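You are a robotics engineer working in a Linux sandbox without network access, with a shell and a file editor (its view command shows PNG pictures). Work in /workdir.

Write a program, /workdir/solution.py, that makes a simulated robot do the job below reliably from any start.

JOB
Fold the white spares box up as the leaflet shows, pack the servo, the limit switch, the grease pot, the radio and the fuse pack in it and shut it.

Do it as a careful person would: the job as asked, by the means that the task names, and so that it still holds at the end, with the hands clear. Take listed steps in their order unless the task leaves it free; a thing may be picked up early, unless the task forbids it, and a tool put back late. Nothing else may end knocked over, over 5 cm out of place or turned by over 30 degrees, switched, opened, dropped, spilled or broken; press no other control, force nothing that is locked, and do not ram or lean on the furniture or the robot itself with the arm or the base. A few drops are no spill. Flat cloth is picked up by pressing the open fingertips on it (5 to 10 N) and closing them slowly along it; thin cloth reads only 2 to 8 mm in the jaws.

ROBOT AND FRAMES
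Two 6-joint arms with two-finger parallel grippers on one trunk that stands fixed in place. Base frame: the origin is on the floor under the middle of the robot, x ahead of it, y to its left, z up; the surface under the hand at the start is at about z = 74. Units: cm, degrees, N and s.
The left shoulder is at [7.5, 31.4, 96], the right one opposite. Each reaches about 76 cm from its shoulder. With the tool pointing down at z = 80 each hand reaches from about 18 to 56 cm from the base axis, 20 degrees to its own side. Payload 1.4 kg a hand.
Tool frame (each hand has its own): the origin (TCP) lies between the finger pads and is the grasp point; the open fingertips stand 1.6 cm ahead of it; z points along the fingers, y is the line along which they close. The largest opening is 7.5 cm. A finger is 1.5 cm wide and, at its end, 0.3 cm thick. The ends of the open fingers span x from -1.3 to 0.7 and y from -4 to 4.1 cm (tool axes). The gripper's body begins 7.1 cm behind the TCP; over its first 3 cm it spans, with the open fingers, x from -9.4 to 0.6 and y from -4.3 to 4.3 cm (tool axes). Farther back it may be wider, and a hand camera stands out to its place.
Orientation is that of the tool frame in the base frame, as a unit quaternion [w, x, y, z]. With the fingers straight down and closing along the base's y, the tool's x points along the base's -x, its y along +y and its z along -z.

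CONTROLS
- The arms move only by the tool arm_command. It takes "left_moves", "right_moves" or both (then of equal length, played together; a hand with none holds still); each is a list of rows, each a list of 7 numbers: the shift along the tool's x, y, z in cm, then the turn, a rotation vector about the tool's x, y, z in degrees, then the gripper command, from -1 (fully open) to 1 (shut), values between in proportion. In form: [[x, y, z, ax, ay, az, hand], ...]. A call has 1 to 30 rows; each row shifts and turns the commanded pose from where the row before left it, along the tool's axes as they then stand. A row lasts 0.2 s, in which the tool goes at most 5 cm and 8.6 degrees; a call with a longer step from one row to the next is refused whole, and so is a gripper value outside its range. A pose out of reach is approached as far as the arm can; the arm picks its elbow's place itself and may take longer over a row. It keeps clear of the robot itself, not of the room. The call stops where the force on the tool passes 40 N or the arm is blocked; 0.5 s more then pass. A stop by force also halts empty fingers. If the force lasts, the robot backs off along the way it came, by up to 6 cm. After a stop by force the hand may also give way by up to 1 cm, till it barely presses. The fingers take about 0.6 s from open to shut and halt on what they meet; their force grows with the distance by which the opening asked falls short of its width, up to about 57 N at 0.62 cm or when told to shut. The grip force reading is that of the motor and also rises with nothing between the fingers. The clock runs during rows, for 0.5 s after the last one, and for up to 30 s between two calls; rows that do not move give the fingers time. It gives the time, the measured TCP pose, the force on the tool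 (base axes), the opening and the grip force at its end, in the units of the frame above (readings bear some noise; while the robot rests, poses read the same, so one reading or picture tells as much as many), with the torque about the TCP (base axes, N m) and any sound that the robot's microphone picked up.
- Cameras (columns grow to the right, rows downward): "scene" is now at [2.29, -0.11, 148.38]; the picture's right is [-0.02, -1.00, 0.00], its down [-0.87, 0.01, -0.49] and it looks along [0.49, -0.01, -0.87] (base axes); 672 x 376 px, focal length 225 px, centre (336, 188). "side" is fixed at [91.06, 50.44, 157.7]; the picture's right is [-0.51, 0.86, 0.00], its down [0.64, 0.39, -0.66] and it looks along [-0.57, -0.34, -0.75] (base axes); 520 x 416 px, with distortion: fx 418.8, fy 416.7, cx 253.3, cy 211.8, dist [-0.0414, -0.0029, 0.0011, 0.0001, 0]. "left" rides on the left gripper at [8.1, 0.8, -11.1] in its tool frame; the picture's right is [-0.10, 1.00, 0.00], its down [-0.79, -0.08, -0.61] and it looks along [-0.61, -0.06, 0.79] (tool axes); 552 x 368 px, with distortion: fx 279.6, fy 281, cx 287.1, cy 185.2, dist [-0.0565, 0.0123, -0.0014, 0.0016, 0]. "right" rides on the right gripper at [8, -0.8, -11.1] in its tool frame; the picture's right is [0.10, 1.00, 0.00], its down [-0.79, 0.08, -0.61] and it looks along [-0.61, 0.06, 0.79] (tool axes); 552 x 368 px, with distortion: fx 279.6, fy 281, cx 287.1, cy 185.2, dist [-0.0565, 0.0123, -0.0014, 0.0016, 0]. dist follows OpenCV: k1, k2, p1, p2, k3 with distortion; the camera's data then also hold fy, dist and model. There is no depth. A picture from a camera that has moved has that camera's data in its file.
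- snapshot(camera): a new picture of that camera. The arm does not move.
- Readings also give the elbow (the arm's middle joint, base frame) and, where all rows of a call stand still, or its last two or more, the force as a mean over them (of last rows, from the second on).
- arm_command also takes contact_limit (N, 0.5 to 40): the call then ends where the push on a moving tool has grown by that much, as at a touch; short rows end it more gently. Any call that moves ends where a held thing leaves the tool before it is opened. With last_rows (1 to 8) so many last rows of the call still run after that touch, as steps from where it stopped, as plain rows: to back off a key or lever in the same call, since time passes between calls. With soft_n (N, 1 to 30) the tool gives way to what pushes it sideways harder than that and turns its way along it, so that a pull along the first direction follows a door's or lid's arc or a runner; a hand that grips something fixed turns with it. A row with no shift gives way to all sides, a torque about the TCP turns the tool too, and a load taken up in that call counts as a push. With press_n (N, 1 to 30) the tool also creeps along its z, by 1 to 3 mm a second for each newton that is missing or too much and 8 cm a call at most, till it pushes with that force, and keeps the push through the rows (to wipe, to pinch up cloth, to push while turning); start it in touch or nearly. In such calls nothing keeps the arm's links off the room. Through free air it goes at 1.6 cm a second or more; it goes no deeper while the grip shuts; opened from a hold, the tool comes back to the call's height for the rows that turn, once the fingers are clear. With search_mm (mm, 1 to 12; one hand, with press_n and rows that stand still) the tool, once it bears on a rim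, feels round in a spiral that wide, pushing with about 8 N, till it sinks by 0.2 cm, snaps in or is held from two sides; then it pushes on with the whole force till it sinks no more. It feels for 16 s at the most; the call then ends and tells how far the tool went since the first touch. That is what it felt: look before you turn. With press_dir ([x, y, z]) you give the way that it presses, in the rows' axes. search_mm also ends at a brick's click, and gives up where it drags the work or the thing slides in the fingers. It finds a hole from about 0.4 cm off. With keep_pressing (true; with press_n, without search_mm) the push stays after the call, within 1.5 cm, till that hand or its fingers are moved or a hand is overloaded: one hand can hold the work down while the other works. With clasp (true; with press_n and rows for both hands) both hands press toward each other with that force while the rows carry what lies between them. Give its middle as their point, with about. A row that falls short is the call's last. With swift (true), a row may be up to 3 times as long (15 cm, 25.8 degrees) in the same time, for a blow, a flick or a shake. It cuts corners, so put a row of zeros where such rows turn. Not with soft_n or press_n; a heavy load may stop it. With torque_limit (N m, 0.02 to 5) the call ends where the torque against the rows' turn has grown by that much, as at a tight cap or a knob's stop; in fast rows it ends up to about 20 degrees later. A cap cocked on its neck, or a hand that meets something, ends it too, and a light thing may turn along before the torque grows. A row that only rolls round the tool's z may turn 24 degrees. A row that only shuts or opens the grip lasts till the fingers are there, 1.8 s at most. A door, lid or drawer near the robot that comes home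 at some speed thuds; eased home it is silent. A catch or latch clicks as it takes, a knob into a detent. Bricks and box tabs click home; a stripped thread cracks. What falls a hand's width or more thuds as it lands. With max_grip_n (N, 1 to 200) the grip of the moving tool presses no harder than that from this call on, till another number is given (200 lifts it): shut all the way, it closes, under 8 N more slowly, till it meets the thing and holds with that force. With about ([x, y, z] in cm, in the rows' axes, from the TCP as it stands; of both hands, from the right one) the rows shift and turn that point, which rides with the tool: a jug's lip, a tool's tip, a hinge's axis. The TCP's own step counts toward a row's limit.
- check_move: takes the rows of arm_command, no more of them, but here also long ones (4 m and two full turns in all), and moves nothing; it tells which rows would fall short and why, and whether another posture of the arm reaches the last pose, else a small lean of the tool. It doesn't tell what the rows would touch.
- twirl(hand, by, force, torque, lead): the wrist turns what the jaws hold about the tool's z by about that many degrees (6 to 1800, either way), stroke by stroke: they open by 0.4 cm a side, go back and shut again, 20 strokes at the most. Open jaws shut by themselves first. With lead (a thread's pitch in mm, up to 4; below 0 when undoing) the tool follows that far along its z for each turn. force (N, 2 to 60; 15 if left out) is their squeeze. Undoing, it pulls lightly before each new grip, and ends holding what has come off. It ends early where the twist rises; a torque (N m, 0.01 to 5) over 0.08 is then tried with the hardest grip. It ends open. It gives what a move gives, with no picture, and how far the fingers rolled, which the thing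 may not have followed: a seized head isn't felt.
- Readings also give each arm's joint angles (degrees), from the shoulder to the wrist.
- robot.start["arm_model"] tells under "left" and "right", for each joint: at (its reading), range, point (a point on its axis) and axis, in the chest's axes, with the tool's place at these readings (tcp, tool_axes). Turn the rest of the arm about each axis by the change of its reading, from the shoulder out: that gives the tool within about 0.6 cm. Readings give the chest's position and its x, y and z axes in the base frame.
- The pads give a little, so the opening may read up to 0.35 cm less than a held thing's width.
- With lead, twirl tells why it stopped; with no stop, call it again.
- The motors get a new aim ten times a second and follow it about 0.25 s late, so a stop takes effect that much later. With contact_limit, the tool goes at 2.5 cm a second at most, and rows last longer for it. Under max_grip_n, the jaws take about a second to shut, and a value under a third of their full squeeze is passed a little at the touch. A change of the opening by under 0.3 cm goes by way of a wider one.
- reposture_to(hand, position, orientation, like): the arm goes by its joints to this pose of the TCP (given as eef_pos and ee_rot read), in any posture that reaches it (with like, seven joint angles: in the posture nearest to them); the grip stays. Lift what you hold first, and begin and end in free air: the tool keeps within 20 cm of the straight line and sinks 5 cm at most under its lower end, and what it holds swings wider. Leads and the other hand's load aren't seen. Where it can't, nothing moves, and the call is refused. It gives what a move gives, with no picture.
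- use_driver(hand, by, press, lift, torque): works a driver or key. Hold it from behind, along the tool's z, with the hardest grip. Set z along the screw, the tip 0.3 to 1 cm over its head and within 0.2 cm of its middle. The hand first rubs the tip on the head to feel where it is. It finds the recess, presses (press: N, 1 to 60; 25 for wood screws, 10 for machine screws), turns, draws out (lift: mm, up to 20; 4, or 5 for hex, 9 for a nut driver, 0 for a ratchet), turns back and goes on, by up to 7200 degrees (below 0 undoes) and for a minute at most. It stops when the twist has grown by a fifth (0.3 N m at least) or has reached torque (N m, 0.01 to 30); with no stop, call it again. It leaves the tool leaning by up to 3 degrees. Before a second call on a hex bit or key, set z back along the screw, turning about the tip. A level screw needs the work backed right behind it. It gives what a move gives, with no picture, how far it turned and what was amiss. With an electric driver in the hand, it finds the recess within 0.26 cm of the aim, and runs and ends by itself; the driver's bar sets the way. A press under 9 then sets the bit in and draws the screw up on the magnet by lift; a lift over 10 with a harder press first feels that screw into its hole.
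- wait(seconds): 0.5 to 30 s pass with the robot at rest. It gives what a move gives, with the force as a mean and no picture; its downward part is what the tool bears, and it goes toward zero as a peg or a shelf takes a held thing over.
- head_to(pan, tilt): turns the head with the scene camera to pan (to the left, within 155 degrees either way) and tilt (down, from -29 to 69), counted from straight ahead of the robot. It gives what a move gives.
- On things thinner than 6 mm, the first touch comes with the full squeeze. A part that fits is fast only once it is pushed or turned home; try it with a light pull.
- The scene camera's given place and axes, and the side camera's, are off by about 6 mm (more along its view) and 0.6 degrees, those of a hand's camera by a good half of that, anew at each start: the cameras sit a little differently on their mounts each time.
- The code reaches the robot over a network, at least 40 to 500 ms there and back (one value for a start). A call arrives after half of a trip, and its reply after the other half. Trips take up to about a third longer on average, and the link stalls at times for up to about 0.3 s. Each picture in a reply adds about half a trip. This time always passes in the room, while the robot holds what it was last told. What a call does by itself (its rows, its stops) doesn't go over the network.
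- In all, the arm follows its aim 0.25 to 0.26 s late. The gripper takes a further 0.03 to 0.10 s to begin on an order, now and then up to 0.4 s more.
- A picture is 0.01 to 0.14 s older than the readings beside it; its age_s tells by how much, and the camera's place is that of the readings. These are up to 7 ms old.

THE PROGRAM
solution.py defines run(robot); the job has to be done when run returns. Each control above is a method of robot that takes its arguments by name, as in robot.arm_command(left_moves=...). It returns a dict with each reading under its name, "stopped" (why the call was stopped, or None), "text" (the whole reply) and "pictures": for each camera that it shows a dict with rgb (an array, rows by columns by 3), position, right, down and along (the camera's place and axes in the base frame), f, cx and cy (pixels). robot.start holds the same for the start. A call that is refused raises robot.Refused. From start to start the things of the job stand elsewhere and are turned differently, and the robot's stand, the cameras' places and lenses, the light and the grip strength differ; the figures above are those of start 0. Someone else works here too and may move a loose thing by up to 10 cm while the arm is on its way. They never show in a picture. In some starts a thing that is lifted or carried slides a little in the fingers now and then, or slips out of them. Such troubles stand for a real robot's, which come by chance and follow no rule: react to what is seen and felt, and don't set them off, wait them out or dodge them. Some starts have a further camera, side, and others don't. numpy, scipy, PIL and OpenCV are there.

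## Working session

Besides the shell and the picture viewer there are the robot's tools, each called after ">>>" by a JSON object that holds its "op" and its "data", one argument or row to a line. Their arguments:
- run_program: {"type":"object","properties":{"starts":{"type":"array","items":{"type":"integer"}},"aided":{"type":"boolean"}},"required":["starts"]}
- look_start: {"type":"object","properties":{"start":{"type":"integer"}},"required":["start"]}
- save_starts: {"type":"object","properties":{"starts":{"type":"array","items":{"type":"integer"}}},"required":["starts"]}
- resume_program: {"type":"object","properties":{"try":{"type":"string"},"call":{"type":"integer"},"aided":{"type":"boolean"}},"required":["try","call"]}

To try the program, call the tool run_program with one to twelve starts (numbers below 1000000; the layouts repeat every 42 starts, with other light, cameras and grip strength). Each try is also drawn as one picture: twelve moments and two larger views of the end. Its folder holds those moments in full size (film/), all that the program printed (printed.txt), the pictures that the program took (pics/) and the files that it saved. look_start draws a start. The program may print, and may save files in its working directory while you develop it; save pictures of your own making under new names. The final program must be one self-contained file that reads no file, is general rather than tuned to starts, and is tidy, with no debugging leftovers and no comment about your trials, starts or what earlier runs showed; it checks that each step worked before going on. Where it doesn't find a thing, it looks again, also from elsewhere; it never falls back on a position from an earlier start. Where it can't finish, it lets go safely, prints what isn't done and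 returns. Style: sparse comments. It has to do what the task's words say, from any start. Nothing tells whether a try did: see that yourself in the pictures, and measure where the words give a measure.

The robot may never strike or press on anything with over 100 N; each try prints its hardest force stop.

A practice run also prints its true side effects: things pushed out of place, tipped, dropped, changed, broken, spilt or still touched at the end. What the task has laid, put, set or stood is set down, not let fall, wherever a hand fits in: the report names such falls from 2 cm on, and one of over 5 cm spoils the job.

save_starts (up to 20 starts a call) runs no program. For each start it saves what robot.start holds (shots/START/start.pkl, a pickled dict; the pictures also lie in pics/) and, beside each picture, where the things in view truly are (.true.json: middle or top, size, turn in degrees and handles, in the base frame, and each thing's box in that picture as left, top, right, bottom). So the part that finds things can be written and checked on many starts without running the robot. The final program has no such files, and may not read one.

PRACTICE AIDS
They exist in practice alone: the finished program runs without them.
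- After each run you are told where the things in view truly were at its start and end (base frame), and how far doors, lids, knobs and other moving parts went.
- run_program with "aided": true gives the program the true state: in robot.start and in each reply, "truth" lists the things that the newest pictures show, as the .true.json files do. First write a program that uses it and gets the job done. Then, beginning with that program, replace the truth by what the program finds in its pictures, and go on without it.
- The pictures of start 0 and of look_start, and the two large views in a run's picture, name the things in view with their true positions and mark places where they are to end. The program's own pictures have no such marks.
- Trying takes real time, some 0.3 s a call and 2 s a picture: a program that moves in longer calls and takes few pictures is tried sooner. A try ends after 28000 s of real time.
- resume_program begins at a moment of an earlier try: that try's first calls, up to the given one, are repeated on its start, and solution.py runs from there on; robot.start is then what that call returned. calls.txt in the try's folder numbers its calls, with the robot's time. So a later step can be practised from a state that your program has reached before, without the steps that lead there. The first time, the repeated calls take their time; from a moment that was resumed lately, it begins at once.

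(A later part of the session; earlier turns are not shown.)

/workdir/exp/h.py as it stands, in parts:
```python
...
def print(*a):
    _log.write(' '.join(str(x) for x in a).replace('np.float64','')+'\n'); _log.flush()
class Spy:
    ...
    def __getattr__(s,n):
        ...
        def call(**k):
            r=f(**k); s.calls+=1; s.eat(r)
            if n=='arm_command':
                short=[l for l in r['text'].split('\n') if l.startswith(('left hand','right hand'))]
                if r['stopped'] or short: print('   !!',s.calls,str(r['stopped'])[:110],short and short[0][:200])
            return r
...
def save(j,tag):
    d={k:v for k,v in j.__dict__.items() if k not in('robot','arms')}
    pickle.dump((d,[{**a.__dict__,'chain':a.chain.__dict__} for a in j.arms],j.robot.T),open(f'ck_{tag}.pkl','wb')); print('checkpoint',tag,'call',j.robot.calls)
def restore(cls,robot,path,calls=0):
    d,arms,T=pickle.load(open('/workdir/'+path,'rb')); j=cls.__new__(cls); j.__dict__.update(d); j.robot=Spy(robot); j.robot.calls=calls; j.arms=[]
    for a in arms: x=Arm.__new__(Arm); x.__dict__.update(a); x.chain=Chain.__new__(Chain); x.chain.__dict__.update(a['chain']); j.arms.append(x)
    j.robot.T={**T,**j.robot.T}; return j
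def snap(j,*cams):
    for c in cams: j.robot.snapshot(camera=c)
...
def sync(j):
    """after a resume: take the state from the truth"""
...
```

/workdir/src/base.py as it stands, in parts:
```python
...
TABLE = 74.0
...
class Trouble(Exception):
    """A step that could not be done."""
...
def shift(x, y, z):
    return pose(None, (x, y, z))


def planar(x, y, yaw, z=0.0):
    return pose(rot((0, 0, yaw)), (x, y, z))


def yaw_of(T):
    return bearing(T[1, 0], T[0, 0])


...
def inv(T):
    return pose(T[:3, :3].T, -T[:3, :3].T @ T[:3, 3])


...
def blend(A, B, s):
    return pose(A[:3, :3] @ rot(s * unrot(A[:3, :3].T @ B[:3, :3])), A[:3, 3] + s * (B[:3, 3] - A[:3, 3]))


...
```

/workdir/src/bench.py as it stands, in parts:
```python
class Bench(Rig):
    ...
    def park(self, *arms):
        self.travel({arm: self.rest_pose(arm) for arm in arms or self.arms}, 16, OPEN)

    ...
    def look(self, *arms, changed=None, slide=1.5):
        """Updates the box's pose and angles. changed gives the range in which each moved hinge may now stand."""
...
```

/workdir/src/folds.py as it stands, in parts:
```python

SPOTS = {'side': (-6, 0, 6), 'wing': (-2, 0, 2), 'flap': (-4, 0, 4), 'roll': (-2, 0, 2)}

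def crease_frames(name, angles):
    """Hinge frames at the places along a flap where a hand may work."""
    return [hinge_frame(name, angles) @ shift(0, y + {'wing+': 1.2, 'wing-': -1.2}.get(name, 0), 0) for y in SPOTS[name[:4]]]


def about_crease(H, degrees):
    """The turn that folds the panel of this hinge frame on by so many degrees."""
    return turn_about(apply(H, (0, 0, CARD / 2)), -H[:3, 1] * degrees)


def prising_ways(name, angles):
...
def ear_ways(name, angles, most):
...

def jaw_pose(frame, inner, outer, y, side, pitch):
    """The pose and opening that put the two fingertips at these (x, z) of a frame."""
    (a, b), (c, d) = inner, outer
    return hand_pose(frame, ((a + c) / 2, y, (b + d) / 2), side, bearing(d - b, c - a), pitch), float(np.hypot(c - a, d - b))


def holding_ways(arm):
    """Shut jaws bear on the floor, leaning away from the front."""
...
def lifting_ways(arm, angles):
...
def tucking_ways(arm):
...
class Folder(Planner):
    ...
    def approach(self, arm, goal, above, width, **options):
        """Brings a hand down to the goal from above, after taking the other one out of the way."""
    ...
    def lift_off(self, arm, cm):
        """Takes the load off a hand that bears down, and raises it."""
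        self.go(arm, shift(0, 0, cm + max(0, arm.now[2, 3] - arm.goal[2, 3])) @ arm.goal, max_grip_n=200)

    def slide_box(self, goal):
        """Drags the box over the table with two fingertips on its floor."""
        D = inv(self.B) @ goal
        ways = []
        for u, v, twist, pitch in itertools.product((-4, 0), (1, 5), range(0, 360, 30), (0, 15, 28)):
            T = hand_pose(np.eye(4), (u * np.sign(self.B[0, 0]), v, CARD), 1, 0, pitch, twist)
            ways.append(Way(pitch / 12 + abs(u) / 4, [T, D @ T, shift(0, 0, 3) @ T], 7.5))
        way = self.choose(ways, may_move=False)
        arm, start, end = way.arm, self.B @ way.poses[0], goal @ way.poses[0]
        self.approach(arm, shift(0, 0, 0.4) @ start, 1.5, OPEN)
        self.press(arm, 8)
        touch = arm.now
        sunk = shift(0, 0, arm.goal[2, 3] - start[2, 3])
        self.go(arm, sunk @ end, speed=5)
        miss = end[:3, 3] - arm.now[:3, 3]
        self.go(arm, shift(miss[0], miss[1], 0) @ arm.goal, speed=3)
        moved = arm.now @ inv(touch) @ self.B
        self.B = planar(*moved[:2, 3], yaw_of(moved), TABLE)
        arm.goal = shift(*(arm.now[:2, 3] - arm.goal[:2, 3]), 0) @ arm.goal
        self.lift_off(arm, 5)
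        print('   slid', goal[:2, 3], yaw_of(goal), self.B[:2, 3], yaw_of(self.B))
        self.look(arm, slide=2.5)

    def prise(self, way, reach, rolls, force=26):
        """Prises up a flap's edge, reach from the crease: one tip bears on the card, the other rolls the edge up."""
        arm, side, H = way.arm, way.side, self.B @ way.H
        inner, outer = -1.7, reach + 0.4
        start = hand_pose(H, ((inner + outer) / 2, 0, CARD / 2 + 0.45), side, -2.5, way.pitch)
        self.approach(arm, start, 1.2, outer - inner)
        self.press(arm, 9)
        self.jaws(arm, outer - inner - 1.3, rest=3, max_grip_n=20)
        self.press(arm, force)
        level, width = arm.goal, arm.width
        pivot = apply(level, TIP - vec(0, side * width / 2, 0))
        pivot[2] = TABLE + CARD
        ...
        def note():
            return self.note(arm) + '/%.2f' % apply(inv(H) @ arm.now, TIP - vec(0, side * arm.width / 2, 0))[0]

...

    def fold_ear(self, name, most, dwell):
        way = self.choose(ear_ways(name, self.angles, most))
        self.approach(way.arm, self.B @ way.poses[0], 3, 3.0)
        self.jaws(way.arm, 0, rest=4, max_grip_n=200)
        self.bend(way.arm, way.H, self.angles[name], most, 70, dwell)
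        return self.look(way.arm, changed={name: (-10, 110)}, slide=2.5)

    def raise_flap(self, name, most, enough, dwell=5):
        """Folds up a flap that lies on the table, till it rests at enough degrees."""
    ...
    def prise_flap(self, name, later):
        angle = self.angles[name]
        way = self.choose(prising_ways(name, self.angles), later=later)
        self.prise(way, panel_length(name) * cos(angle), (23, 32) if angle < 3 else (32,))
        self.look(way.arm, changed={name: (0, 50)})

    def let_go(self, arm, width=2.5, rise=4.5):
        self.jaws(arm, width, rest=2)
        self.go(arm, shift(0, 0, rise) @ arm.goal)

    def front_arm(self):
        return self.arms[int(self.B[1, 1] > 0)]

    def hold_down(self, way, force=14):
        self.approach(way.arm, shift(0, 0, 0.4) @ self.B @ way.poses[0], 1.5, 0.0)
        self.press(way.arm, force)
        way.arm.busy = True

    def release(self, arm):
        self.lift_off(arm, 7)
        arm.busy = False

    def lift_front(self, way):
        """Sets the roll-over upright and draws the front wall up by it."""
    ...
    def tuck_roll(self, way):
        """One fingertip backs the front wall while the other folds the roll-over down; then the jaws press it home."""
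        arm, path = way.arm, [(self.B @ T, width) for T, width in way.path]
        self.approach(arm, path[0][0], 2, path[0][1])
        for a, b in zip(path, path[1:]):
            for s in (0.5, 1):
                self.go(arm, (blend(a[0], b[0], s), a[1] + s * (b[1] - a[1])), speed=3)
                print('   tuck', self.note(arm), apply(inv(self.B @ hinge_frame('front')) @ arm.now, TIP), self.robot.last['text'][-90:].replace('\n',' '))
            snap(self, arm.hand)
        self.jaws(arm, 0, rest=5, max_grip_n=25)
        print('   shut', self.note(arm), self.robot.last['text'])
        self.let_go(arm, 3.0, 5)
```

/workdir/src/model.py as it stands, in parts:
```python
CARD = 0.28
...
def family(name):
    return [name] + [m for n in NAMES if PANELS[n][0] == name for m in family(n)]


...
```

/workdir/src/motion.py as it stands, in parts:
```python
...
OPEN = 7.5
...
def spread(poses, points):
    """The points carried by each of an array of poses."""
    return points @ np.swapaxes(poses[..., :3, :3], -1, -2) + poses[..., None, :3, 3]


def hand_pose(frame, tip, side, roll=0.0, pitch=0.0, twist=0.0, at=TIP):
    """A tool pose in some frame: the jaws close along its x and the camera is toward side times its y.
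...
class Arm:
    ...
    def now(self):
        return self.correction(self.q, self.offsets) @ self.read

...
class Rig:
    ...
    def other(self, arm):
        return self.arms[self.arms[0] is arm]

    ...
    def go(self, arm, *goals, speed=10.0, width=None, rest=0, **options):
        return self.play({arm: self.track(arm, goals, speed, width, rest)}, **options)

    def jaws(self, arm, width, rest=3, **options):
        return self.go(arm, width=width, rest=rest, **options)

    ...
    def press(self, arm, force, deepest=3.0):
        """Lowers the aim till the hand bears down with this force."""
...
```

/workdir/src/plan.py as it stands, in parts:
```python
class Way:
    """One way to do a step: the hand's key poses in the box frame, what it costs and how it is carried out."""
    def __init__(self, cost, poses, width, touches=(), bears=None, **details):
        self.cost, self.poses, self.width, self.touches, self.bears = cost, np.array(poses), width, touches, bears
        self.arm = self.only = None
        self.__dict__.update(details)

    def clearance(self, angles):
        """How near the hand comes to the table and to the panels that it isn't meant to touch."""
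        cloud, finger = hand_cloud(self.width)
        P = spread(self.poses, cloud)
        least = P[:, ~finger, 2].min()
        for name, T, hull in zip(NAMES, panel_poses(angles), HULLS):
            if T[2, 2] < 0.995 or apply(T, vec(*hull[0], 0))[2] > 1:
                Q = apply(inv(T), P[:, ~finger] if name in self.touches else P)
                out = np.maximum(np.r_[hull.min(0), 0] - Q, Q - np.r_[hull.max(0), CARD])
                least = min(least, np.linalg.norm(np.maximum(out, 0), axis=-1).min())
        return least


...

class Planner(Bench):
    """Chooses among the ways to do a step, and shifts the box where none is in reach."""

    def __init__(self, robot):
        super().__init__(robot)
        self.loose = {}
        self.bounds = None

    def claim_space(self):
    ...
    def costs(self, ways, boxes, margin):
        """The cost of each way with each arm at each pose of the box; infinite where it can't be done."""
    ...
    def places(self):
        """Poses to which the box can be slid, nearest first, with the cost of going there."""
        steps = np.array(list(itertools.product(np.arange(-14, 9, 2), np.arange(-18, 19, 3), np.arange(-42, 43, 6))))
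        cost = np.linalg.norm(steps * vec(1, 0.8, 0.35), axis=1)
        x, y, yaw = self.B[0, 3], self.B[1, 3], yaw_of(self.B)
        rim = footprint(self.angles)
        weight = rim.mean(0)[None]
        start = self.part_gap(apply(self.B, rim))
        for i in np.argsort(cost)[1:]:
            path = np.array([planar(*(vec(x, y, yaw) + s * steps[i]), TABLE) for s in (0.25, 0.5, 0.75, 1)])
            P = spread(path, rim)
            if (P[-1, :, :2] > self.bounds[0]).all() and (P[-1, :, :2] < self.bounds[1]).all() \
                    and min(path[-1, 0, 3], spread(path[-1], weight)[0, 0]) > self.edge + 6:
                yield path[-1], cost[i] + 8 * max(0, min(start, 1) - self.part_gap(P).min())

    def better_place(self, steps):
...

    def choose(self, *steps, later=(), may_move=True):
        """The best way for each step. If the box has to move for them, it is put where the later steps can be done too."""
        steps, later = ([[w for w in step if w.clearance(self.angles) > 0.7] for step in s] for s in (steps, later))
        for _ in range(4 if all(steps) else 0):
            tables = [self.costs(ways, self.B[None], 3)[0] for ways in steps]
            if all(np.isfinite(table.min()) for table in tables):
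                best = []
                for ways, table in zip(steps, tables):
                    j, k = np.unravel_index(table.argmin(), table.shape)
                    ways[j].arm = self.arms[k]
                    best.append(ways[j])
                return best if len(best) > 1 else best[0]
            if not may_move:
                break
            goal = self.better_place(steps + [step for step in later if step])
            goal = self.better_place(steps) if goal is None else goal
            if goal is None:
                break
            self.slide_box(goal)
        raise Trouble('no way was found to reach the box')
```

>>> {"op": "resume_program", "data": {
  "try": "runs/026_start13",
  "call": 157,
  "aided": true
}}

```text
start 13: the program ran to its end; ended at 498 s after 137 calls; force stops 0; side effects: none; picture: runs/029_start13/film.png
truly, at the start (base frame, cm): white spares box middle [41.7, 1.5, 74.1], turned 18.0 degrees; servo middle [62.0, -21.9, 75.0], turned 0.0 degrees; white spares box inside top [41.7, 1.7, 74.3], turned 18.0 degrees; limit switch middle [46.9, -24.4, 74.9], turned -113.0 degrees; grease pot middle [27.3, -25.6, 75.2], turned -82.0 degrees; radio middle [28.4, 48.6, 75.0], turned -118.0 degrees; fuse pack middle [50.3, 37.4, 75.1], turned 163.0 degrees; white spares box left front ear middle [34.8, -13.0, 74.1], turned to -0.0 degrees (shut 90.0, open 0.0); white spares box wall top middle [46.1, -12.2, 74.1], turned to -0.0 degrees (shut 90.0, open 0.0); white spares box inner wall middle [47.0, -14.8, 74.1], turned to 0.0 degrees (shut 90.0, open 0.0); white spares box front wall middle [45.3, -9.5, 74.1], turned to -0.0 degrees (shut 90.0, open 0.0); white spares box left side middle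 [31.2, -1.8, 74.1], turned to 0.0 degrees (shut 90.0, open 0.0); line sensor middle [34.0, -36.5, 75.8], turned -90.0 degrees; long spacer middle [45.0, -36.4, 76.3], turned -90.0 degrees; white spares box lid flap middle [31.6, 33.3, 74.1], turned to 0.0 degrees (shut 90.0, open 0.0); white spares box right front ear middle [55.9, -6.3, 74.1], turned to -0.0 degrees (shut 90.0, open 0.0)
truly, at the end (base frame, cm): white spares box middle [36.3, 0.6, 74.2], turned 10.0 degrees; servo middle [62.0, -21.9, 75.0], turned 0.0 degrees; white spares box inside top [36.3, 0.8, 74.3], turned 10.0 degrees; limit switch middle [46.9, -24.4, 74.9], turned -113.0 degrees; grease pot middle [27.3, -25.6, 75.2], turned -82.0 degrees; radio middle [28.4, 48.6, 75.0], turned -118.0 degrees; fuse pack middle [50.3, 37.4, 75.1], turned 163.0 degrees; white spares box left side middle [26.9, -1.0, 76.4], turned to 68.1 degrees (shut 90.0, open 0.0); white spares box right side middle [45.7, 2.2, 76.4], turned to 68.6 degrees (shut 90.0, open 0.0); white spares box left back ear middle [27.4, 9.3, 77.3], turned to 63.6 degrees (shut 90.0, open 0.0); white spares box right back ear middle [41.8, 11.7, 77.3], turned to 64.2 degrees (shut 90.0, open 0.0); white spares box back wall middle [34.4, 12.1, 74.2], turned to -0.0 degrees (shut 90.0, open 0.0); white spares box left front ear middle [31.0, -10.6, 77.4], turned to 63.6 degrees (shut 90.0, open 0.0); white spares box front wall middle [38.2, -10.9, 74.2], turned to 0.0 degrees (shut 90.0, open 0.0); white spares box wall top middle [38.7, -13.6, 74.2], turned to 0.0 degrees (shut 90.0, open 0.0); white spares box right front ear middle [47.7, -9.4, 76.4], turned to 0.2 degrees (shut 90.0, open 0.0)
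truly, parts that move: white spares box left front ear turns from 90 (shut) to 0 (open) degrees: -0 at the start, -0 to 64.5 on the way, 63.6 at the end; white spares box wall top turns from 90 (shut) to 0 (open) degrees: -0 at the start, -0.1 to -0 on the way, 0 at the end; white spares box inner wall turns from 90 (shut) to 0 (open) degrees: 0 at the start, 0 to 0 on the way, -0 at the end; white spares box front wall turns from 90 (shut) to 0 (open) degrees: -0 at the start, -0 to 0.9 on the way, 0 at the end; white spares box left side turns from 90 (shut) to 0 (open) degrees: 0 at the start, 0 to 69.5 on the way, 68.1 at the end; white spares box lid flap turns from 90 (shut) to 0 (open) degrees: 0 at the start, 0 to 0 on the way, 0 at the end; white spares box right front ear turns from 90 (shut) to 0 (open) degrees: -0 at the start, -0 to 0.2 on the way, 0.2 at the end; white spares box right side turns from 90 (shut) to 0 (open) degrees: 27.2 at the start, 27.2 to 120.2 on the way, 68.6 at the end
```

```bash
cd /workdir && ./show '[-12:]'
```

```text
/workdir/runs/029_start13
aim-read left [ 6.02 37.34]
aim-read right [0.38 0.85]
[161 297s] look   B=(37.3,1.6,14.3) true(38.3,1.6,14) side+=27/27 side-=69/69 share 0.72
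   bent 120/39/0.21/1
[174 321s] look left side+ B=(37.5,1.4,15.0) true(38.4,1.3,15) side+=68/69 side-=70/69 share 0.67
   slid [41.47  1.41] 8.9570955088294 [41.29  1.41] 9.90485665939742
[187 338s] look left  B=(39.7,1.1,15.8) true(40.8,1.1,15) side+=68/69 side-=69/69 share 0.71
   slid [41.74  1.11] 9.845871564677388 [41.85  1.21] 10.066661214410244
[201 353s] look left  B=(41.6,1.0,16.1) true(42.4,0.9,16) side+=68/69 side-=69/69 share 0.73
   bent 114/53/0.17/-2
[213 381s] look right back ear- B=(41.7,0.4,11.2) true(42.5,0.0,11) side+=68/69 side-=69/69 back ear-=64/64 share 0.78
   bent 115/53/0.17/1
[227 410s] look left back ear+ B=(42.8,-0.5,15.4) true(43.8,-0.6,15) side+=69/69 back ear+=65/65 side-=68/69 back ear-=64/64 share 0.83
   bent -0/53/0.21/2
[240 436s] look right front ear- B=(42.5,-0.3,17.0) true(43.5,-0.3,17) side+=69/69 back ear+=65/65? side-=69/68 front ear-=66/64 back ear-=63/64 share 0.76
   slid [36.48 -0.3 ] -0.9944522791743537 [36.81 -0.44] -0.9778767057309777
[255 457s] look left  B=(38.5,-0.2,13.2) true(39.5,-0.2,13) side+=68/69 back ear+=63/64 side-=68/68 front ear-=64/64 back ear-=63/64 share 0.65
   slid [36.47 -0.22] 1.2459701826878609 [36.94 -0.62] 0.8015948056731701
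[268 472s] look left  B=(37.6,0.0,12.3) true(38.4,0.1,12) side+=68/69 back ear+=63/64 side-=68/68 front ear-=64/64 back ear-=63/64 share 0.60
   slid [35.64  0.04] 0.31829284218637355 [36.15 -0.38] 0.10354545516158327
[280 484s] look left  B=(36.6,0.5,11.4) true(37.4,0.5,11) side+=67/69 back ear+=63/64 side-=67/68 front ear-=64/64 back ear-=63/64 share 0.59
   slid [34.63  0.47] 5.442175697360008 [35.23  0.23] 5.465944785913078
[294 498s] look left  B=(35.5,0.5,10.2) true(36.3,0.6,10) side+=67/69 back ear+=63/64 side-=67/68 front ear-=64/64 back ear-=62/64 share 0.62
STOP Trouble no way was found to reach the box
```

```bash
cd /workdir && python3 - <<'E'
p='src/folds.py'; s=open(p).read()
i=s.index('    def slide_box('); k=s.index('    def prise(')
s=s[:i]+'''    def slide_box(self, goal):
        """Draws the box over the table, as far toward the goal as one hand reaches."""
        for share in (1, 0.6, 0.3):
            end = blend(self.B, goal, share)
            ways = drawing_ways(self.angles, inv(self.B) @ end)
            way = self.best([w for w in ways if w.clearance(self.angles) > 0.7])
            if way:
                break
        else:
            raise Trouble('the box could not be moved')
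        arm, start = way.arm, self.B @ way.poses[0]
        if way.touches:
            self.approach(arm, start, 3, 3.0)
            self.jaws(arm, 0, rest=4, max_grip_n=200)
        else:
            self.approach(arm, shift(0, 0, 0.4) @ start, 1.5, OPEN)
            self.press(arm, 8)
        touch, move = arm.now, end @ inv(self.B)
        self.go(arm, move @ arm.goal, speed=5)
        miss = (move @ touch - arm.now)[:3, 3]
        self.go(arm, shift(miss[0], miss[1], 0) @ arm.goal, speed=3)
        moved = arm.now @ inv(touch) @ self.B
        self.B = planar(*moved[:2, 3], yaw_of(moved), TABLE)
        if way.touches:
            self.let_go(arm)
        else:
            arm.goal = shift(*(arm.now[:2, 3] - arm.goal[:2, 3]), 0) @ arm.goal
            self.lift_off(arm, 5)
        print('   slid', goal[:2, 3], yaw_of(goal), self.B[:2, 3], yaw_of(self.B))
        self.look(arm, slide=2.5)

'''+s[k:]
s=s.replace('''def jaw_pose(''','''def drawing_ways(angles, move):
    """The hand takes a wall that stands, or else bears on the floor with both fingertips."""
    ways = []
    for name in standing_walls(angles):
        for H, side, pitch in itertools.product(crease_frames(name, angles), (1, -1), (-12, 0, 12, 24, 33)):
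            T = about_crease(H, angles[name] - 90) @ hand_pose(H, (0, 0, 2.8), side, 0, pitch)
            lifted = [shift(0, 0, 3) @ T, move @ shift(0, 0, 4.5) @ T]
            ways.append(Way(abs(pitch) / 12, [T, move @ T] + lifted, 3.0, family(name), fixed=[0, 2]))
    for u, v, twist, pitch in itertools.product((-4, 0, 4), (1, 5), range(0, 360, 30), (0, 15, 28)) if not ways else ():
        T = hand_pose(np.eye(4), (u, v, CARD), 1, 0, pitch, twist)
        ways.append(Way(pitch / 12 + abs(u) / 4, [T, move @ T, shift(0, 0, 3) @ T], 7.5, fixed=[0, 2]))
    return ways


def jaw_pose(''')
s=s.replace("'roll': (-2, 0, 2)}","'roll': (-2, 0, 2), 'fron': (-3, 0, 3)}")
s=s.replace('''    def fold_ear(self, name, most, dwell):
        way = self.choose(ear_ways(name, self.angles, most))''','''    def fold_ear(self, name, most, dwell, later=()):
        way = self.choose(ear_ways(name, self.angles, most), later=later)''')
open(p,'w').write(s)
p='src/plan.py'; s=open(p).read()
s=s.replace('''        self.arm = self.only = None
''','''        self.arm = self.only = None
        self.fixed = slice(None)
''').replace("P = spread(self.poses, cloud)","P = spread(self.poses[self.fixed], cloud)")
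s=s.replace('''class Planner(Bench):''','''def standing_walls(angles):
    return [name for name in ('side+', 'side-') if angles[name] > 50] + ['front'] * int(angles['roll'] > 165)


class Planner(Bench):''')
s=s.replace('''        steps = np.array(list(itertools.product(np.arange(-14, 9, 2), np.arange(-18, 19, 3), np.arange(-42, 43, 6))))
''','''        turns = np.arange(-42, 43, 6) if standing_walls(self.angles) else [0]
        steps = np.array(list(itertools.product(np.arange(-14, 9, 2), np.arange(-18, 19, 3), turns)))
''')
i=s.index('    def choose(')
s=s[:i]+'''    def best(self, ways):
        """The best of the ways with the box where it is, or None."""
        table = self.costs(ways, self.B[None], 3)[0]
        if not np.isfinite(table).any():
            return None
        j, k = np.unravel_index(table.argmin(), table.shape)
        ways[j].arm = self.arms[k]
        return ways[j]

    def choose(self, *steps, later=()):
        """The best way for each step. If the box has to move for them, it is put where the later steps can be done too."""
        steps, later = ([[w for w in step if w.clearance(self.angles) > 0.7] for step in s] for s in (steps, later))
        for _ in range(5 if all(steps) else 0):
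            best = [self.best(ways) for ways in steps]
            if all(best):
                return best if len(best) > 1 else best[0]
            goal = self.better_place(steps + [step for step in later if step]) if later else None
            goal = self.better_place(steps) if goal is None else goal
            if goal is None:
                break
            self.slide_box(goal)
        raise Trouble('no way was found to reach the box')
'''
open(p,'w').write(s)
E
cat > exp/e15.py <<'E'
@guarded
def run(robot):
    j=restore(Folder,robot,'runs/026_start13/ck_walls.pkl',157); L,R=j.arms
    sync(j)
    for n in ('side-','side+'): j.watch=(n,); j.raise_flap(n,122,60)
    todo=['back ear-','back ear+','front ear-','front ear+']
    while todo:
        ways={n:[w for w in ear_ways(n,j.angles,120) if w.clearance(j.angles)>0.7] for n in todo}
        n=next((n for n in todo if j.best(ways[n])),todo[0]); todo.remove(n)
        j.watch=(n,); j.fold_ear(n,120,3,[ways[m] for m in todo])
    save(j,'ears')
    j.watch=('front','top','inner')
    W=j.front_arm(); Hd=j.other(W)
    for k in range(3):
        if j.angles['roll']<11: j.prise_flap('roll',[lifting_ways(W,j.angles),holding_ways(Hd),tucking_ways(W)])
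    save(j,'prised')
    lift,hold,tuck=j.choose(lifting_ways(W,j.angles),holding_ways(Hd),tucking_ways(W))
    j.hold_down(hold)
    j.watch=('front','top','inner','front ear-','front ear+','side-','side+')
    j.lift_front(lift)
    save(j,'lifted')
    j.tuck_roll(tuck)
    j.release(Hd)
    j.look(W,changed={'front':(40,110),'roll':(40,190),'side+':(60,100),'side-':(60,100)})
    save(j,'front')
E
./b2 exp/e15.py
```

```text
(no output)
```

>>> {"op": "resume_program", "data": {
  "try": "runs/026_start13",
  "call": 157,
  "aided": true
}}

```text
start 13: the program ran to its end; ended at 632 s after 208 calls; force stops 0; side effects: none; picture: runs/030_start13/film.png
truly, at the start (base frame, cm): white spares box middle [41.7, 1.5, 74.1], turned 18.0 degrees; servo middle [62.0, -21.9, 75.0], turned 0.0 degrees; white spares box inside top [41.7, 1.7, 74.3], turned 18.0 degrees; limit switch middle [46.9, -24.4, 74.9], turned -113.0 degrees; grease pot middle [27.3, -25.6, 75.2], turned -82.0 degrees; radio middle [28.4, 48.6, 75.0], turned -118.0 degrees; fuse pack middle [50.3, 37.4, 75.1], turned 163.0 degrees; white spares box left front ear middle [34.8, -13.0, 74.1], turned to -0.0 degrees (shut 90.0, open 0.0); white spares box wall top middle [46.1, -12.2, 74.1], turned to -0.0 degrees (shut 90.0, open 0.0); white spares box inner wall middle [47.0, -14.8, 74.1], turned to 0.0 degrees (shut 90.0, open 0.0); white spares box front wall middle [45.3, -9.5, 74.1], turned to -0.0 degrees (shut 90.0, open 0.0); white spares box left side middle [31.2, -1.8, 74.1], turned to 0.0 degrees (shut 90.0, open 0.0); line sensor middle [34.0, -36.5, 75.8], turned -90.0 degrees; long spacer middle [45.0, -36.4, 76.3], turned -90.0 degrees; white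 spares box lid flap middle [31.6, 33.3, 74.1], turned to 0.0 degrees (shut 90.0, open 0.0); white spares box right front ear middle [55.9, -6.3, 74.1], turned to -0.0 degrees (shut 90.0, open 0.0)
truly, at the end (base frame, cm): white spares box middle [40.1, -1.3, 74.2], turned -15.0 degrees; servo middle [62.0, -21.9, 75.0], turned 0.0 degrees; white spares box inside top [40.2, -1.2, 74.3], turned -15.0 degrees; limit switch middle [46.9, -24.4, 74.9], turned -113.0 degrees; grease pot middle [27.3, -25.6, 75.2], turned -82.0 degrees; radio middle [28.4, 48.6, 75.0], turned -118.0 degrees; fuse pack middle [50.3, 37.4, 75.1], turned 163.0 degrees; white spares box right front ear middle [44.3, -12.9, 77.4], turned to 65.3 degrees (shut 90.0, open 0.0); white spares box front wall middle [37.1, -12.5, 74.2], turned to 0.1 degrees (shut 90.0, open 0.0); white spares box left front ear middle [30.6, -9.2, 77.4], turned to 64.5 degrees (shut 90.0, open 0.0); white spares box left back ear middle [35.8, 10.2, 77.4], turned to 65.2 degrees (shut 90.0, open 0.0); white spares box right back ear middle [49.7, 6.4, 77.3], turned to 64.7 degrees (shut 90.0, open 0.0); white spares box back wall middle [43.2, 9.9, 74.2], turned to 0.1 degrees (shut 90.0, open 0.0); white spares box wall top middle [36.3, -15.2, 74.2], turned to -1.3 degrees (shut 90.0, open 0.0); white spares box inner wall middle [35.6, -17.9, 74.3], turned to 5.8 degrees (shut 90.0, open 0.0); white spares box left side middle [30.9, 1.2, 76.4], turned to 67.5 degrees (shut 90.0, open 0.0)
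truly, parts that move: white spares box left front ear turns from 90 (shut) to 0 (open) degrees: -0 at the start, -0.8 to 115.7 on the way, 64.5 at the end; white spares box wall top turns from 90 (shut) to 0 (open) degrees: -0 at the start, -1.4 to 13.8 on the way, -1.3 at the end; white spares box inner wall turns from 90 (shut) to 0 (open) degrees: 0 at the start, -0.7 to 25.7 on the way, 5.8 at the end; white spares box front wall turns from 90 (shut) to 0 (open) degrees: -0 at the start, -0.3 to 0.7 on the way, 0.1 at the end; white spares box left side turns from 90 (shut) to 0 (open) degrees: 0 at the start, 0 to 71.9 on the way, 67.5 at the end; white spares box lid flap turns from 90 (shut) to 0 (open) degrees: 0 at the start, 0 to 0 on the way, 0 at the end; white spares box right front ear turns from 90 (shut) to 0 (open) degrees: -0 at the start, -0 to 116.9 on the way, 65.3 at the end; white spares box right side turns from 90 (shut) to 0 (open) degrees: 27.2 at the start, 27.2 to 120 on the way, 69 at the end
```

```bash
cd /workdir && ./show '[-12:]'
```

```text
/workdir/runs/030_start13
aim-read left [ 6.02 37.34]
aim-read right [0.38 0.85]
[161 297s] look   B=(37.3,1.6,14.3) true(38.3,1.6,14) side+=27/27 side-=69/69 share 0.72
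   bent 120/53/0.20/1
[174 321s] look left side+ B=(37.4,1.2,15.2) true(38.4,1.1,15) side+=68/69 side-=69/69 share 0.66
   bent 115/53/0.20/0
[187 343s] look left back ear+ B=(38.4,0.4,19.0) true(39.5,0.2,18) side+=68/69 back ear+=65/65 side-=69/69 share 0.78
   bent 115/53/0.21/4
[201 369s] look right front ear- B=(38.0,0.5,20.7) true(39.1,0.5,20) side+=69/69 back ear+=65/65? side-=71/70 front ear-=66/65 share 0.75
   slid [35.97 -2.46] -21.34032674203993 [36.27 -2.66] -20.66443412869392
[213 391s] look left  B=(36.4,-2.8,-20.5) true(37.4,-2.8,-21) side+=68/69 back ear+=64/65 side-=70/69 front ear-=66/65 share 0.73
   bent 116/53/0.21/2
[225 415s] look left back ear- B=(36.1,-3.1,-21.9) true(37.0,-3.3,-22) side+=68/69 back ear+=64/65 side-=69/71 front ear-=65/65 back ear-=65/66 share 0.69
   bent 116/53/0.16/-0
[239 444s] look right front ear+ B=(37.0,-2.6,-25.2) true(38.2,-2.7,-26) side+=68/69 front ear+=67/66 back ear+=65/65 side-=69/71 front ear-=65/65 back ear-=66/66? share 0.72
checkpoint ears call 239
   slid [38.96 -2.61] -13.19580279342745 [39.17 -2.25] -14.111748173463532
[251 461s] look right  B=(39.2,-1.7,-15.1) true(40.1,-2.3,-16) side+=68/69 front ear+=67/66 back ear+=65/65 side-=68/68 front ear-=65/65? back ear-=65/65 share 0.85
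   pinch |-0,1,0/11/5.84/27/-0.68 -0,4,4/16/5.80/24/-0.65/0.0 -0,7,7/14/5.80/24/-0.68/0.2 -0,11,11/11/5.75/25/-0.66/0.4 -0,11,15/15/4.97/22/0.13/0.5 -0,1,-1/0/6.13/30/0.16 |-0,1,-1/14/5.01/29/0.09 -0,1,1/0/4.67/22/0.04/-0.0 -0,1,1/0/6.19/30/0.06
[272 495s] look right roll B=(39.1,-1.5,-15.0) true(40.2,-1.7,-16) roll=2/2 side+=68/69 front ear+=67/65 back ear+=65/65? side-=68/68 front ear-=65/65 back ear-=65/65? share 0.70
   pinch |-0,2,2/11/5.90/28/-0.91 -0,5,5/10/5.88/24/-0.92/0.0 -0,8,9/14/5.86/24/-0.88/0.2 -0,12,12/13/5.76/26/-0.84/0.3 -0,12,16/10/4.96/21/-0.02/0.5 -0,1,1/0/6.24/31/-0.03 |-0,1,1/10/5.00/29/-0.02 -0,1,6/9/4.95/26/-0.11/-0.0 -0,1,2/0/4.74/23/-0.10/0.1 -0,1,2/0/6.16/30/-0.03
[295 529s] look right roll B=(39.1,-1.2,-15.0) true(40.2,-1.5,-15) roll=3/4 side+=69/69 front ear+=67/65 back ear+=66/65? side-=69/68 front ear-=66/64 back ear-=66/65? share 0.68
   pinch |-0,2,3/10/5.86/29/-0.86 -0,5,6/15/5.84/26/-0.86/-0.0 -0,8,10/13/5.82/24/-0.87/0.1 -0,11,13/11/5.77/24/-0.83/0.3 -0,14,17/8/5.05/22/-0.15/0.5 -0,1,2/0/6.23/31/0.05 |-0,1,2/11/4.98/30/-0.01 -0,1,8/10/4.96/28/-0.10/-0.1 -0,4,11/10/4.96/22/-0.08/-0.0 -0,6,14/9/4.92/25/-0.05/0.2 -0,8,17/8/4.94/25/-0.07/0.3 -0,10,21/7/4.93/23/-0.06/0.5 -0,11,26/5/4.87/21/-0.01/0.7 -0,1,6/0/6.21/31/0.02
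[324 570s] look right roll B=(39.2,-0.9,-14.7) true(40.3,-1.2,-15) roll=5/7 side+=70/69 front ear+=67/65 back ear+=66/65? side-=69/68 front ear-=66/64 back ear-=66/65? share 0.68
checkpoint prised call 324
   missed 0,-1,6,64,65,68,69/39/0.01/1
[344 604s] look right front,roll,front ear+,front ear- B=(39.2,-1.0,-14.9) true(40.2,-1.2,-15) front=3/0 roll=5/4 side+=70/69 front ear+=99/65? back ear+=66/65 side-=68/68 front ear-=65/64 back ear-=66/65 share 0.58
checkpoint lifted call 344
   tuck 0,-1,6,64,65,68,69/0/4.23/3 [ 2.85 -0.31  5.19] es: [[1.0, 0.0, 0.0001], [0.0, 1.0, 0.0], [-0.0001, 0.0, 1.0]] head pan, tilt: [0.0, 57.0]
   tuck 0,-1,6,64,65,68,69/0/4.23/3 [-1.26 -0.18  5.18] es: [[1.0, 0.0, 0.0001], [0.0, 1.0, 0.0], [-0.0001, 0.0, 1.0]] head pan, tilt: [0.0, 57.0]
   tuck 0,-1,6,64,65,68,69/0/4.08/2 [-1.63  0.24  4.62] es: [[1.0, 0.0, 0.0001], [0.0, 1.0, 0.0], [-0.0001, 0.0, 1.0]] head pan, tilt: [0.0, 57.0]
   tuck 0,-1,6,64,65,68,69/0/3.89/2 [-1.77  0.18  4.15] es: [[1.0, 0.0, 0.0001], [0.0, 1.0, 0.0], [-0.0001, 0.0, 1.0]] head pan, tilt: [0.0, 57.0]
   tuck 0,-1,6,64,65,68,69/0/3.41/2 [-1.67  0.2   3.38] es: [[1.0, 0.0, 0.0001], [0.0, 1.0, 0.0], [-0.0001, 0.0, 1.0]] head pan, tilt: [0.0, 57.0]
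   tuck 0,-1,6,64,65,68,69/0/2.86/0 [-1.53  0.31  2.67] es: [[1.0, 0.0, 0.0001], [0.0, 1.0, 0.0], [-0.0001, 0.0, 1.0]] head pan, tilt: [0.0, 57.0]
   tuck 0,-1,6,64,65,68,69/0/1.93/1 [-0.91 -0.01  2.38] es: [[1.0, 0.0, 0.0001], [0.0, 1.0, 0.0], [-0.0001, 0.0, 1.0]] head pan, tilt: [0.0, 57.0]
   tuck 0,-1,6,64,65,68,69/0/1.11/-2 [-0.46 -0.1   2.01] es: [[1.0, 0.0, 0.0001], [0.0, 1.0, 0.0], [-0.0001, 0.0, 1.0]] head pan, tilt: [0.0, 57.0]
   shut 0,-1,6,64,65,68,69/4/0.00/-2 time: 627.6
left_eef_pos: [41.43, 3.11, 75.8]
left_ee_rot: [-0.002, 0.14, 0.974, -0.178]
left_wrist_force: [2.1, 3.0, 11.1]
left_mean force: [1.01, 3.08, 11.42]
left_wrist_torque: [0.07, 0.08, -0.03]
left_width: 0.01
left_gripper_force: 38.4
left_joint angles: [28.9, 54.3, 0.0, 79.0, 39.3, 70.8, 13.7]
left_elbow: [26.73, 18.56, 111.41]
right_eef_pos: [38.01, -9.01, 77.9]
right_ee_rot: [0.016, 0.154, 0.988, -0.003]
right_wrist_force: [1.4, 1.1, -2.3]
right_mean force: [1.94, 1.6, -2.1]
right_wrist_torque: [0.02, 0.02, -0.02]
right_width: 0.0
right_gripper_force: 3.9
right_joint angles: [29.1, 41.5, 0.0, 95.2, 42.1, 91.5, 46.8]
right_elbow: [22.79, -20.55, 115.75]
right joints allow a turn about the tool's z of: [70.0, -80.0]
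chest position: [-0.01, 0.01, 96.0]
chest axes: [[1.0, 0.0, 0.0001], [0.0, 1.0, 0.0], [-0.0001, 0.0, 1.0]]
head pan, tilt: [0.0, 57.0]
[365 632s] look right front,roll,side+,side- B=(39.4,-1.3,-14.5) true(40.1,-1.3,-15) front=79/0 roll=183/4 side+=75/69? front ear+=99/65 back ear+=66/65 side-=65/68 front ear-=65/64 back ear-=66/65 share 0.53
checkpoint front call 365
```

```bash
cd /workdir && python3 - <<'E'
p='src/folds.py'; s=open(p).read()
s=s.replace("def prise(self, way, reach, rolls, force=26):","def prise(self, way, reach, rolls, force=26, inner=-1.7):").replace("inner, outer = -1.7, reach + 0.4","outer = reach + 0.4")
s=s.replace(""", self.robot.last['text'][-90:].replace('\\n',' '))""",")").replace("self.note(arm), self.robot.last['text'])","self.note(arm), sounds(self))")
open(p,'w').write(s)
p='exp/h.py'; s=open(p).read()
s+='''
KNOWN=('time','left_','right_','chest','head pan','left joints','right joints')
def sounds(j): return [l for l in j.robot.last['text'].split('\\n') if not l.startswith(KNOWN)]
'''
s=s.replace("""                if r['stopped'] or short:""","""                odd=[l for l in r['text'].split('\\n') if 'sound' in l.lower() or 'click' in l.lower() or 'thud' in l.lower() or 'heard' in l.lower()]
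                if odd: print('   ♪',s.calls,odd,[k for k in r if not k.startswith(('left_','right_'))])
                if r['stopped'] or short:""")
open(p,'w').write(s)
E
cat > exp/e16.py <<'E'
@guarded
def run(robot):
    j=restore(Folder,robot,'runs/030_start13/ck_ears.pkl',239); L,R=j.arms
    sync(j)
    j.watch=('top','inner')
    W=j.front_arm(); Hd=j.other(W)
    way=j.choose(prising_ways('roll',j.angles),later=[lifting_ways(W,j.angles),holding_ways(Hd),tucking_ways(W)])
    print(way.side,way.pitch)
    j.prise(way,4.89,(46,),inner=-1.1)
    j.look(way.arm,changed={'roll':(0,50)})
    if j.angles['roll']<11:
        j.prise(way,4.89,(46,),inner=-1.1)
        j.look(way.arm,changed={'roll':(0,50)})
    if j.angles['roll']<11: return
    save(j,'prised')
    lift,hold,tuck=j.choose(lifting_ways(W,j.angles),holding_ways(Hd),tucking_ways(W))
    j.hold_down(hold)
    j.watch=('front','top','inner','front ear-','front ear+','side-','side+')
    j.lift_front(lift)
    save(j,'lifted')
    if j.angles['front']<30: return
    j.tuck_roll(tuck)
    j.release(Hd)
    j.look(W,changed={'front':(0,110),'roll':(0,190),'side+':(60,100),'side-':(60,100)})
    save(j,'front')
E
./b2 exp/e16.py
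```

```text
(no output)
```

>>> {"op": "resume_program", "data": {
  "try": "runs/030_start13",
  "call": 239,
  "aided": true
}}

```text
start 13: the program ran to its end; ended at 560 s after 77 calls; force stops 0; side effects: spares is still touched; picture: runs/031_start13/film.png
truly, at the start (base frame, cm): white spares box middle [41.7, 1.5, 74.1], turned 18.0 degrees; servo middle [62.0, -21.9, 75.0], turned 0.0 degrees; white spares box inside top [41.7, 1.7, 74.3], turned 18.0 degrees; limit switch middle [46.9, -24.4, 74.9], turned -113.0 degrees; grease pot middle [27.3, -25.6, 75.2], turned -82.0 degrees; radio middle [28.4, 48.6, 75.0], turned -118.0 degrees; fuse pack middle [50.3, 37.4, 75.1], turned 163.0 degrees; white spares box left front ear middle [34.8, -13.0, 74.1], turned to -0.0 degrees (shut 90.0, open 0.0); white spares box wall top middle [46.1, -12.2, 74.1], turned to -0.0 degrees (shut 90.0, open 0.0); white spares box inner wall middle [47.0, -14.8, 74.1], turned to 0.0 degrees (shut 90.0, open 0.0); white spares box front wall middle [45.3, -9.5, 74.1], turned to -0.0 degrees (shut 90.0, open 0.0); white spares box left side middle [31.2, -1.8, 74.1], turned to 0.0 degrees (shut 90.0, open 0.0); line sensor middle [34.0, -36.5, 75.8], turned -90.0 degrees; long spacer middle [45.0, -36.4, 76.3], turned -90.0 degrees; white spares box lid flap middle [31.6, 33.3, 74.1], turned to 0.0 degrees (shut 90.0, open 0.0); white spares box right front ear middle [55.9, -6.3, 74.1], turned to -0.0 degrees (shut 90.0, open 0.0)
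truly, at the end (base frame, cm): white spares box middle [37.6, -2.8, 74.1], turned -13.0 degrees; servo middle [62.0, -21.9, 75.0], turned 0.0 degrees; white spares box inside top [37.6, -2.7, 74.3], turned -13.0 degrees; limit switch middle [46.9, -24.4, 74.9], turned -113.0 degrees; grease pot middle [27.3, -25.6, 75.2], turned -82.0 degrees; radio middle [28.4, 48.6, 75.0], turned -118.0 degrees; fuse pack middle [50.3, 37.4, 75.1], turned 163.0 degrees; white spares box back wall middle [40.2, 8.5, 74.1], turned to 0.1 degrees (shut 90.0, open 0.0); white spares box right back ear middle [47.2, 5.2, 77.5], turned to 64.7 degrees (shut 90.0, open 0.0); white spares box left back ear middle [32.5, 8.6, 77.4], turned to 65.2 degrees (shut 90.0, open 0.0); white spares box inner wall middle [34.6, -16.0, 80.4], turned to 39.5 degrees (shut 90.0, open 0.0); white spares box right side middle [47.1, -5.0, 76.4], turned to 63.2 degrees (shut 90.0, open 0.0); white spares box left side middle [28.1, -0.7, 76.4], turned to 64.0 degrees (shut 90.0, open 0.0); white spares box wall top middle [34.7, -15.5, 77.8], turned to 1.3 degrees (shut 90.0, open 0.0); white spares box left front ear middle [28.2, -11.0, 77.5], turned to 64.4 degrees (shut 90.0, open 0.0); white spares box front wall middle [35.1, -13.5, 75.8], turned to 43.2 degrees (shut 90.0, open 0.0)
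truly, parts that move: white spares box left front ear turns from 90 (shut) to 0 (open) degrees: -0 at the start, -1.3 to 114.8 on the way, 64.4 at the end; white spares box wall top turns from 90 (shut) to 0 (open) degrees: -0 at the start, -2.5 to 13 on the way, 1.3 at the end; white spares box inner wall turns from 90 (shut) to 0 (open) degrees: 0 at the start, -0.3 to 77.7 on the way, 39.5 at the end; white spares box front wall turns from 90 (shut) to 0 (open) degrees: -0 at the start, -0.7 to 80.1 on the way, 43.2 at the end; white spares box left side turns from 90 (shut) to 0 (open) degrees: 0 at the start, 0 to 71.1 on the way, 64 at the end; white spares box lid flap turns from 90 (shut) to 0 (open) degrees: 0 at the start, 0 to 0 on the way, 0 at the end; white spares box right front ear turns from 90 (shut) to 0 (open) degrees: -0 at the start, -0 to 115.9 on the way, 65.8 at the end; white spares box right side turns from 90 (shut) to 0 (open) degrees: 27.2 at the start, 27.2 to 120 on the way, 63.2 at the end
```

```bash
cd /workdir && ./show '[-12:]'
```

```text
/workdir/runs/031_start13
aim-read left [0.44 1.08]
aim-read right [0.56 1.43]
[243 444s] look   B=(37.8,-2.7,-26.2) true(38.7,-2.7,-27) side+=70/69 front ear+=65/65 back ear+=65/65 side-=70/71 front ear-=64/64 back ear-=66/66? share 0.72
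   slid [37.76 -2.65] -14.215989972778907 [38.03 -2.23] -14.88223144085419
[255 460s] look right  B=(38.0,-2.0,-16.0) true(38.8,-2.5,-17) side+=68/69 front ear+=65/65 back ear+=65/65 side-=70/69 front ear-=64/64? back ear-=66/65 share 0.78
-1 10
   pinch |1,0/15/5.31/28/0.01 4,3/15/5.27/22/-0.03/0.0 7,7/13/5.26/29/0.01/0.3 1,-0/0/4.26/22/0.17/0.3 1,-0/0/5.68/30/0.07
[274 490s] look right roll B=(37.7,-2.3,-16.1) true(38.8,-2.5,-17) side+=69/69 front ear+=65/65 back ear+=65/65? side-=70/69 front ear-=65/64 back ear-=66/65? share 0.70
   pinch |1,0/16/5.23/24/-0.22 4,4/14/5.22/25/-0.25/0.2 7,7/13/5.21/26/-0.20/0.3 10,10/13/5.18/25/-0.17/0.4 13,13/10/5.11/24/-0.04/0.5 10,22/13/4.90/23/0.20/0.7 10,29/12/4.86/23/0.30/0.9 9,38/13/4.77/20/0.70/1.1 6,45/14/4.26/14/1.65/1.5 -2,10/0/5.58/33/2.09
[297 523s] look right roll B=(36.7,-2.5,-12.2) true(37.7,-2.7,-13) roll=13/16 side+=70/69 front ear+=65/65 back ear+=66/65? side-=70/69 front ear-=65/64 back ear-=66/65? share 0.66
checkpoint prised call 297
   stood 1,12,78,64,65,69,69/53/0.18/3
   carried 44,5,48,66,66,69,68/53/0.18/-1
   carried 80,0,25,84,66,64,63/53/0.20/1
[316 560s] look right front,roll,front ear+,front ear- B=(36.7,-2.8,-12.0) true(37.6,-2.8,-13) front=21/43 roll=64/41 side+=70/63 front ear+=66/66? back ear+=66/65 side-=70/64 front ear-=93/64 back ear-=66/65 share 0.51
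checkpoint lifted call 316
```

```bash
cd /workdir && cat > exp/e17.py <<'E'
@guarded
def run(robot):
    j=restore(Folder,robot,'runs/031_start13/ck_lifted.pkl',316); L,R=j.arms
    sync(j)
    W=j.front_arm(); Hd=j.other(W)
    tuck=j.best(tucking_ways(W)); print(tuck.side if hasattr(tuck,'side') else '', tuck.cost)
    j.watch=('front','top','inner','front ear-','front ear+','side-','side+')
    j.tuck_roll(tuck)
    j.release(Hd)
    j.look(W,changed={'front':(0,110),'roll':(0,190),'side+':(60,100),'side-':(60,100)})
    j.park()
    snap(j,'scene','side')
    save(j,'front')
E
sed -i 's/            snap(self, arm.hand)/            snap(self, arm.hand, self.other(arm).hand, "side")/' src/folds.py; ./b2 exp/e17.py
```

```text
(no output)
```

>>> {"op": "resume_program", "data": {
  "try": "runs/031_start13",
  "call": 316,
  "aided": true
}}

```text
start 13: the program ran to its end; ended at 598 s after 36 calls; force stops 3, the hardest at 48 N; side effects: none; picture: runs/032_start13/film.png
truly, at the start (base frame, cm): white spares box middle [41.7, 1.5, 74.1], turned 18.0 degrees; servo middle [62.0, -21.9, 75.0], turned 0.0 degrees; white spares box inside top [41.7, 1.7, 74.3], turned 18.0 degrees; limit switch middle [46.9, -24.4, 74.9], turned -113.0 degrees; grease pot middle [27.3, -25.6, 75.2], turned -82.0 degrees; radio middle [28.4, 48.6, 75.0], turned -118.0 degrees; fuse pack middle [50.3, 37.4, 75.1], turned 163.0 degrees; white spares box left front ear middle [34.8, -13.0, 74.1], turned to -0.0 degrees (shut 90.0, open 0.0); white spares box wall top middle [46.1, -12.2, 74.1], turned to -0.0 degrees (shut 90.0, open 0.0); white spares box inner wall middle [47.0, -14.8, 74.1], turned to 0.0 degrees (shut 90.0, open 0.0); white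 spares box front wall middle [45.3, -9.5, 74.1], turned to -0.0 degrees (shut 90.0, open 0.0); white spares box left side middle [31.2, -1.8, 74.1], turned to 0.0 degrees (shut 90.0, open 0.0); line sensor middle [34.0, -36.5, 75.8], turned -90.0 degrees; long spacer middle [45.0, -36.4, 76.3], turned -90.0 degrees; white spares box lid flap middle [31.6, 33.3, 74.1], turned to 0.0 degrees (shut 90.0, open 0.0); white spares box right front ear middle [55.9, -6.3, 74.1], turned to -0.0 degrees (shut 90.0, open 0.0)
truly, at the end (base frame, cm): white spares box middle [37.9, -2.8, 74.1], turned -14.0 degrees; servo middle [62.0, -21.9, 75.0], turned 0.0 degrees; white spares box inside top [37.9, -2.7, 74.3], turned -14.0 degrees; limit switch middle [46.9, -24.4, 74.9], turned -113.0 degrees; grease pot middle [27.3, -25.6, 75.2], turned -82.0 degrees; radio middle [28.4, 48.6, 75.0], turned -118.0 degrees; fuse pack middle [50.3, 37.4, 75.1], turned 163.0 degrees; battery cell middle [33.5, -48.0, 75.7], turned -90.0 degrees; gear motor middle [33.0, -54.5, 75.9], turned -90.0 degrees; battery cell middle [33.5, -42.5, 75.7], turned -90.0 degrees; line sensor middle [34.0, -36.5, 75.8], turned -90.0 degrees; parts board middle [38.5, -46.5, 75.0], turned -90.0 degrees; rover wheel middle [44.0, -55.5, 77.6], turned -172.0 degrees; long spacer middle [45.0, -49.0, 76.3], turned -90.0 degrees; long spacer middle [45.0, -44.8, 76.3], turned -90.0 degrees; long spacer middle [45.0, -40.6, 76.3], turned -90.0 degrees
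truly, parts that move: white spares box left front ear turns from 90 (shut) to 0 (open) degrees: -0 at the start, -0 to 154.4 on the way, 86.9 at the end; white spares box wall top turns from 90 (shut) to 0 (open) degrees: -0 at the start, -2.5 to 39.3 on the way, 20.7 at the end; white spares box inner wall turns from 90 (shut) to 0 (open) degrees: 0 at the start, -0.3 to 78.9 on the way, 40.7 at the end; white spares box front wall turns from 90 (shut) to 0 (open) degrees: -0 at the start, -1.1 to 111.7 on the way, 69 at the end; white spares box left side turns from 90 (shut) to 0 (open) degrees: 0 at the start, 0 to 71.3 on the way, 57.4 at the end; white spares box lid flap turns from 90 (shut) to 0 (open) degrees: 0 at the start, 0 to 0 on the way, 0 at the end; white spares box right front ear turns from 90 (shut) to 0 (open) degrees: -0 at the start, -0 to 154.4 on the way, 87 at the end; white spares box right side turns from 90 (shut) to 0 (open) degrees: 69.3 at the start, 63.2 to 69.3 on the way, 63.2 at the end
```

```bash
cd /workdir && ./show '[-16:]'
```

```text
/workdir/runs/032_start13
aim-read left [0.84 1.33]
aim-read right [0.49 0.99]
[320 561s] look   B=(36.9,-2.8,-14.0) true(37.9,-2.9,-14) front=43/43 roll=42/42 side+=63/63 front ear+=66/66? back ear+=65/65 side-=63/64 front ear-=64/64 back ear-=65/65 share 0.64
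 0.0
   tuck 61,5,57,74,74,64,63/0/4.17/5 [ 2.85 -0.25  5.36]
   tuck 92,6,55,104,105,65,63/0/4.17/4 [-0.98 -0.22  5.16]
   tuck 99,7,55,117,117,68,63/0/4.12/3 [-1.84 -0.07  5.04]
   tuck 100,10,55,121,122,69,63/0/3.94/17 [-2.06 -0.18  5.05]
   tuck 100,14,55,125,125,70,63/0/3.34/31 [-2.21 -0.41  4.78]
   !! 335 stopped in row 4 (right hand): the force on the tool passed its limit at 43 N (the readings are from after the []
   tuck 100,12,60,126,130,71,63/0/3.08/18 [-2.4  -0.19  5.45]
   !! 339 stopped in row 6 (right hand): the force on the tool passed its limit at 48 N (the readings are from after the []
   tuck 100,12,62,128,129,71,63/0/2.73/14 [-2.28 -0.25  5.39]
   !! 340 stopped in row 6 (right hand): the force on the tool passed its limit at 42 N (the readings are from after the []
   tuck 109,39,35,154,154,64,63/0/1.26/13 [-3.07 -0.25  4.92]
   shut 112,35,35,153,153,60,63/40/0.01/13 ['stops so far: 3, the hardest at 48 N']
[349 591s] look right front,roll,side+,side- B=(37.0,-2.5,-13.7) true(37.9,-2.8,-14) front=88/69 roll=19/61 side+=63/63? front ear+=66/87 back ear+=65/65 side-=55/57 front ear-=65/87 back ear-=65/65 share 0.70
checkpoint front call 352
```

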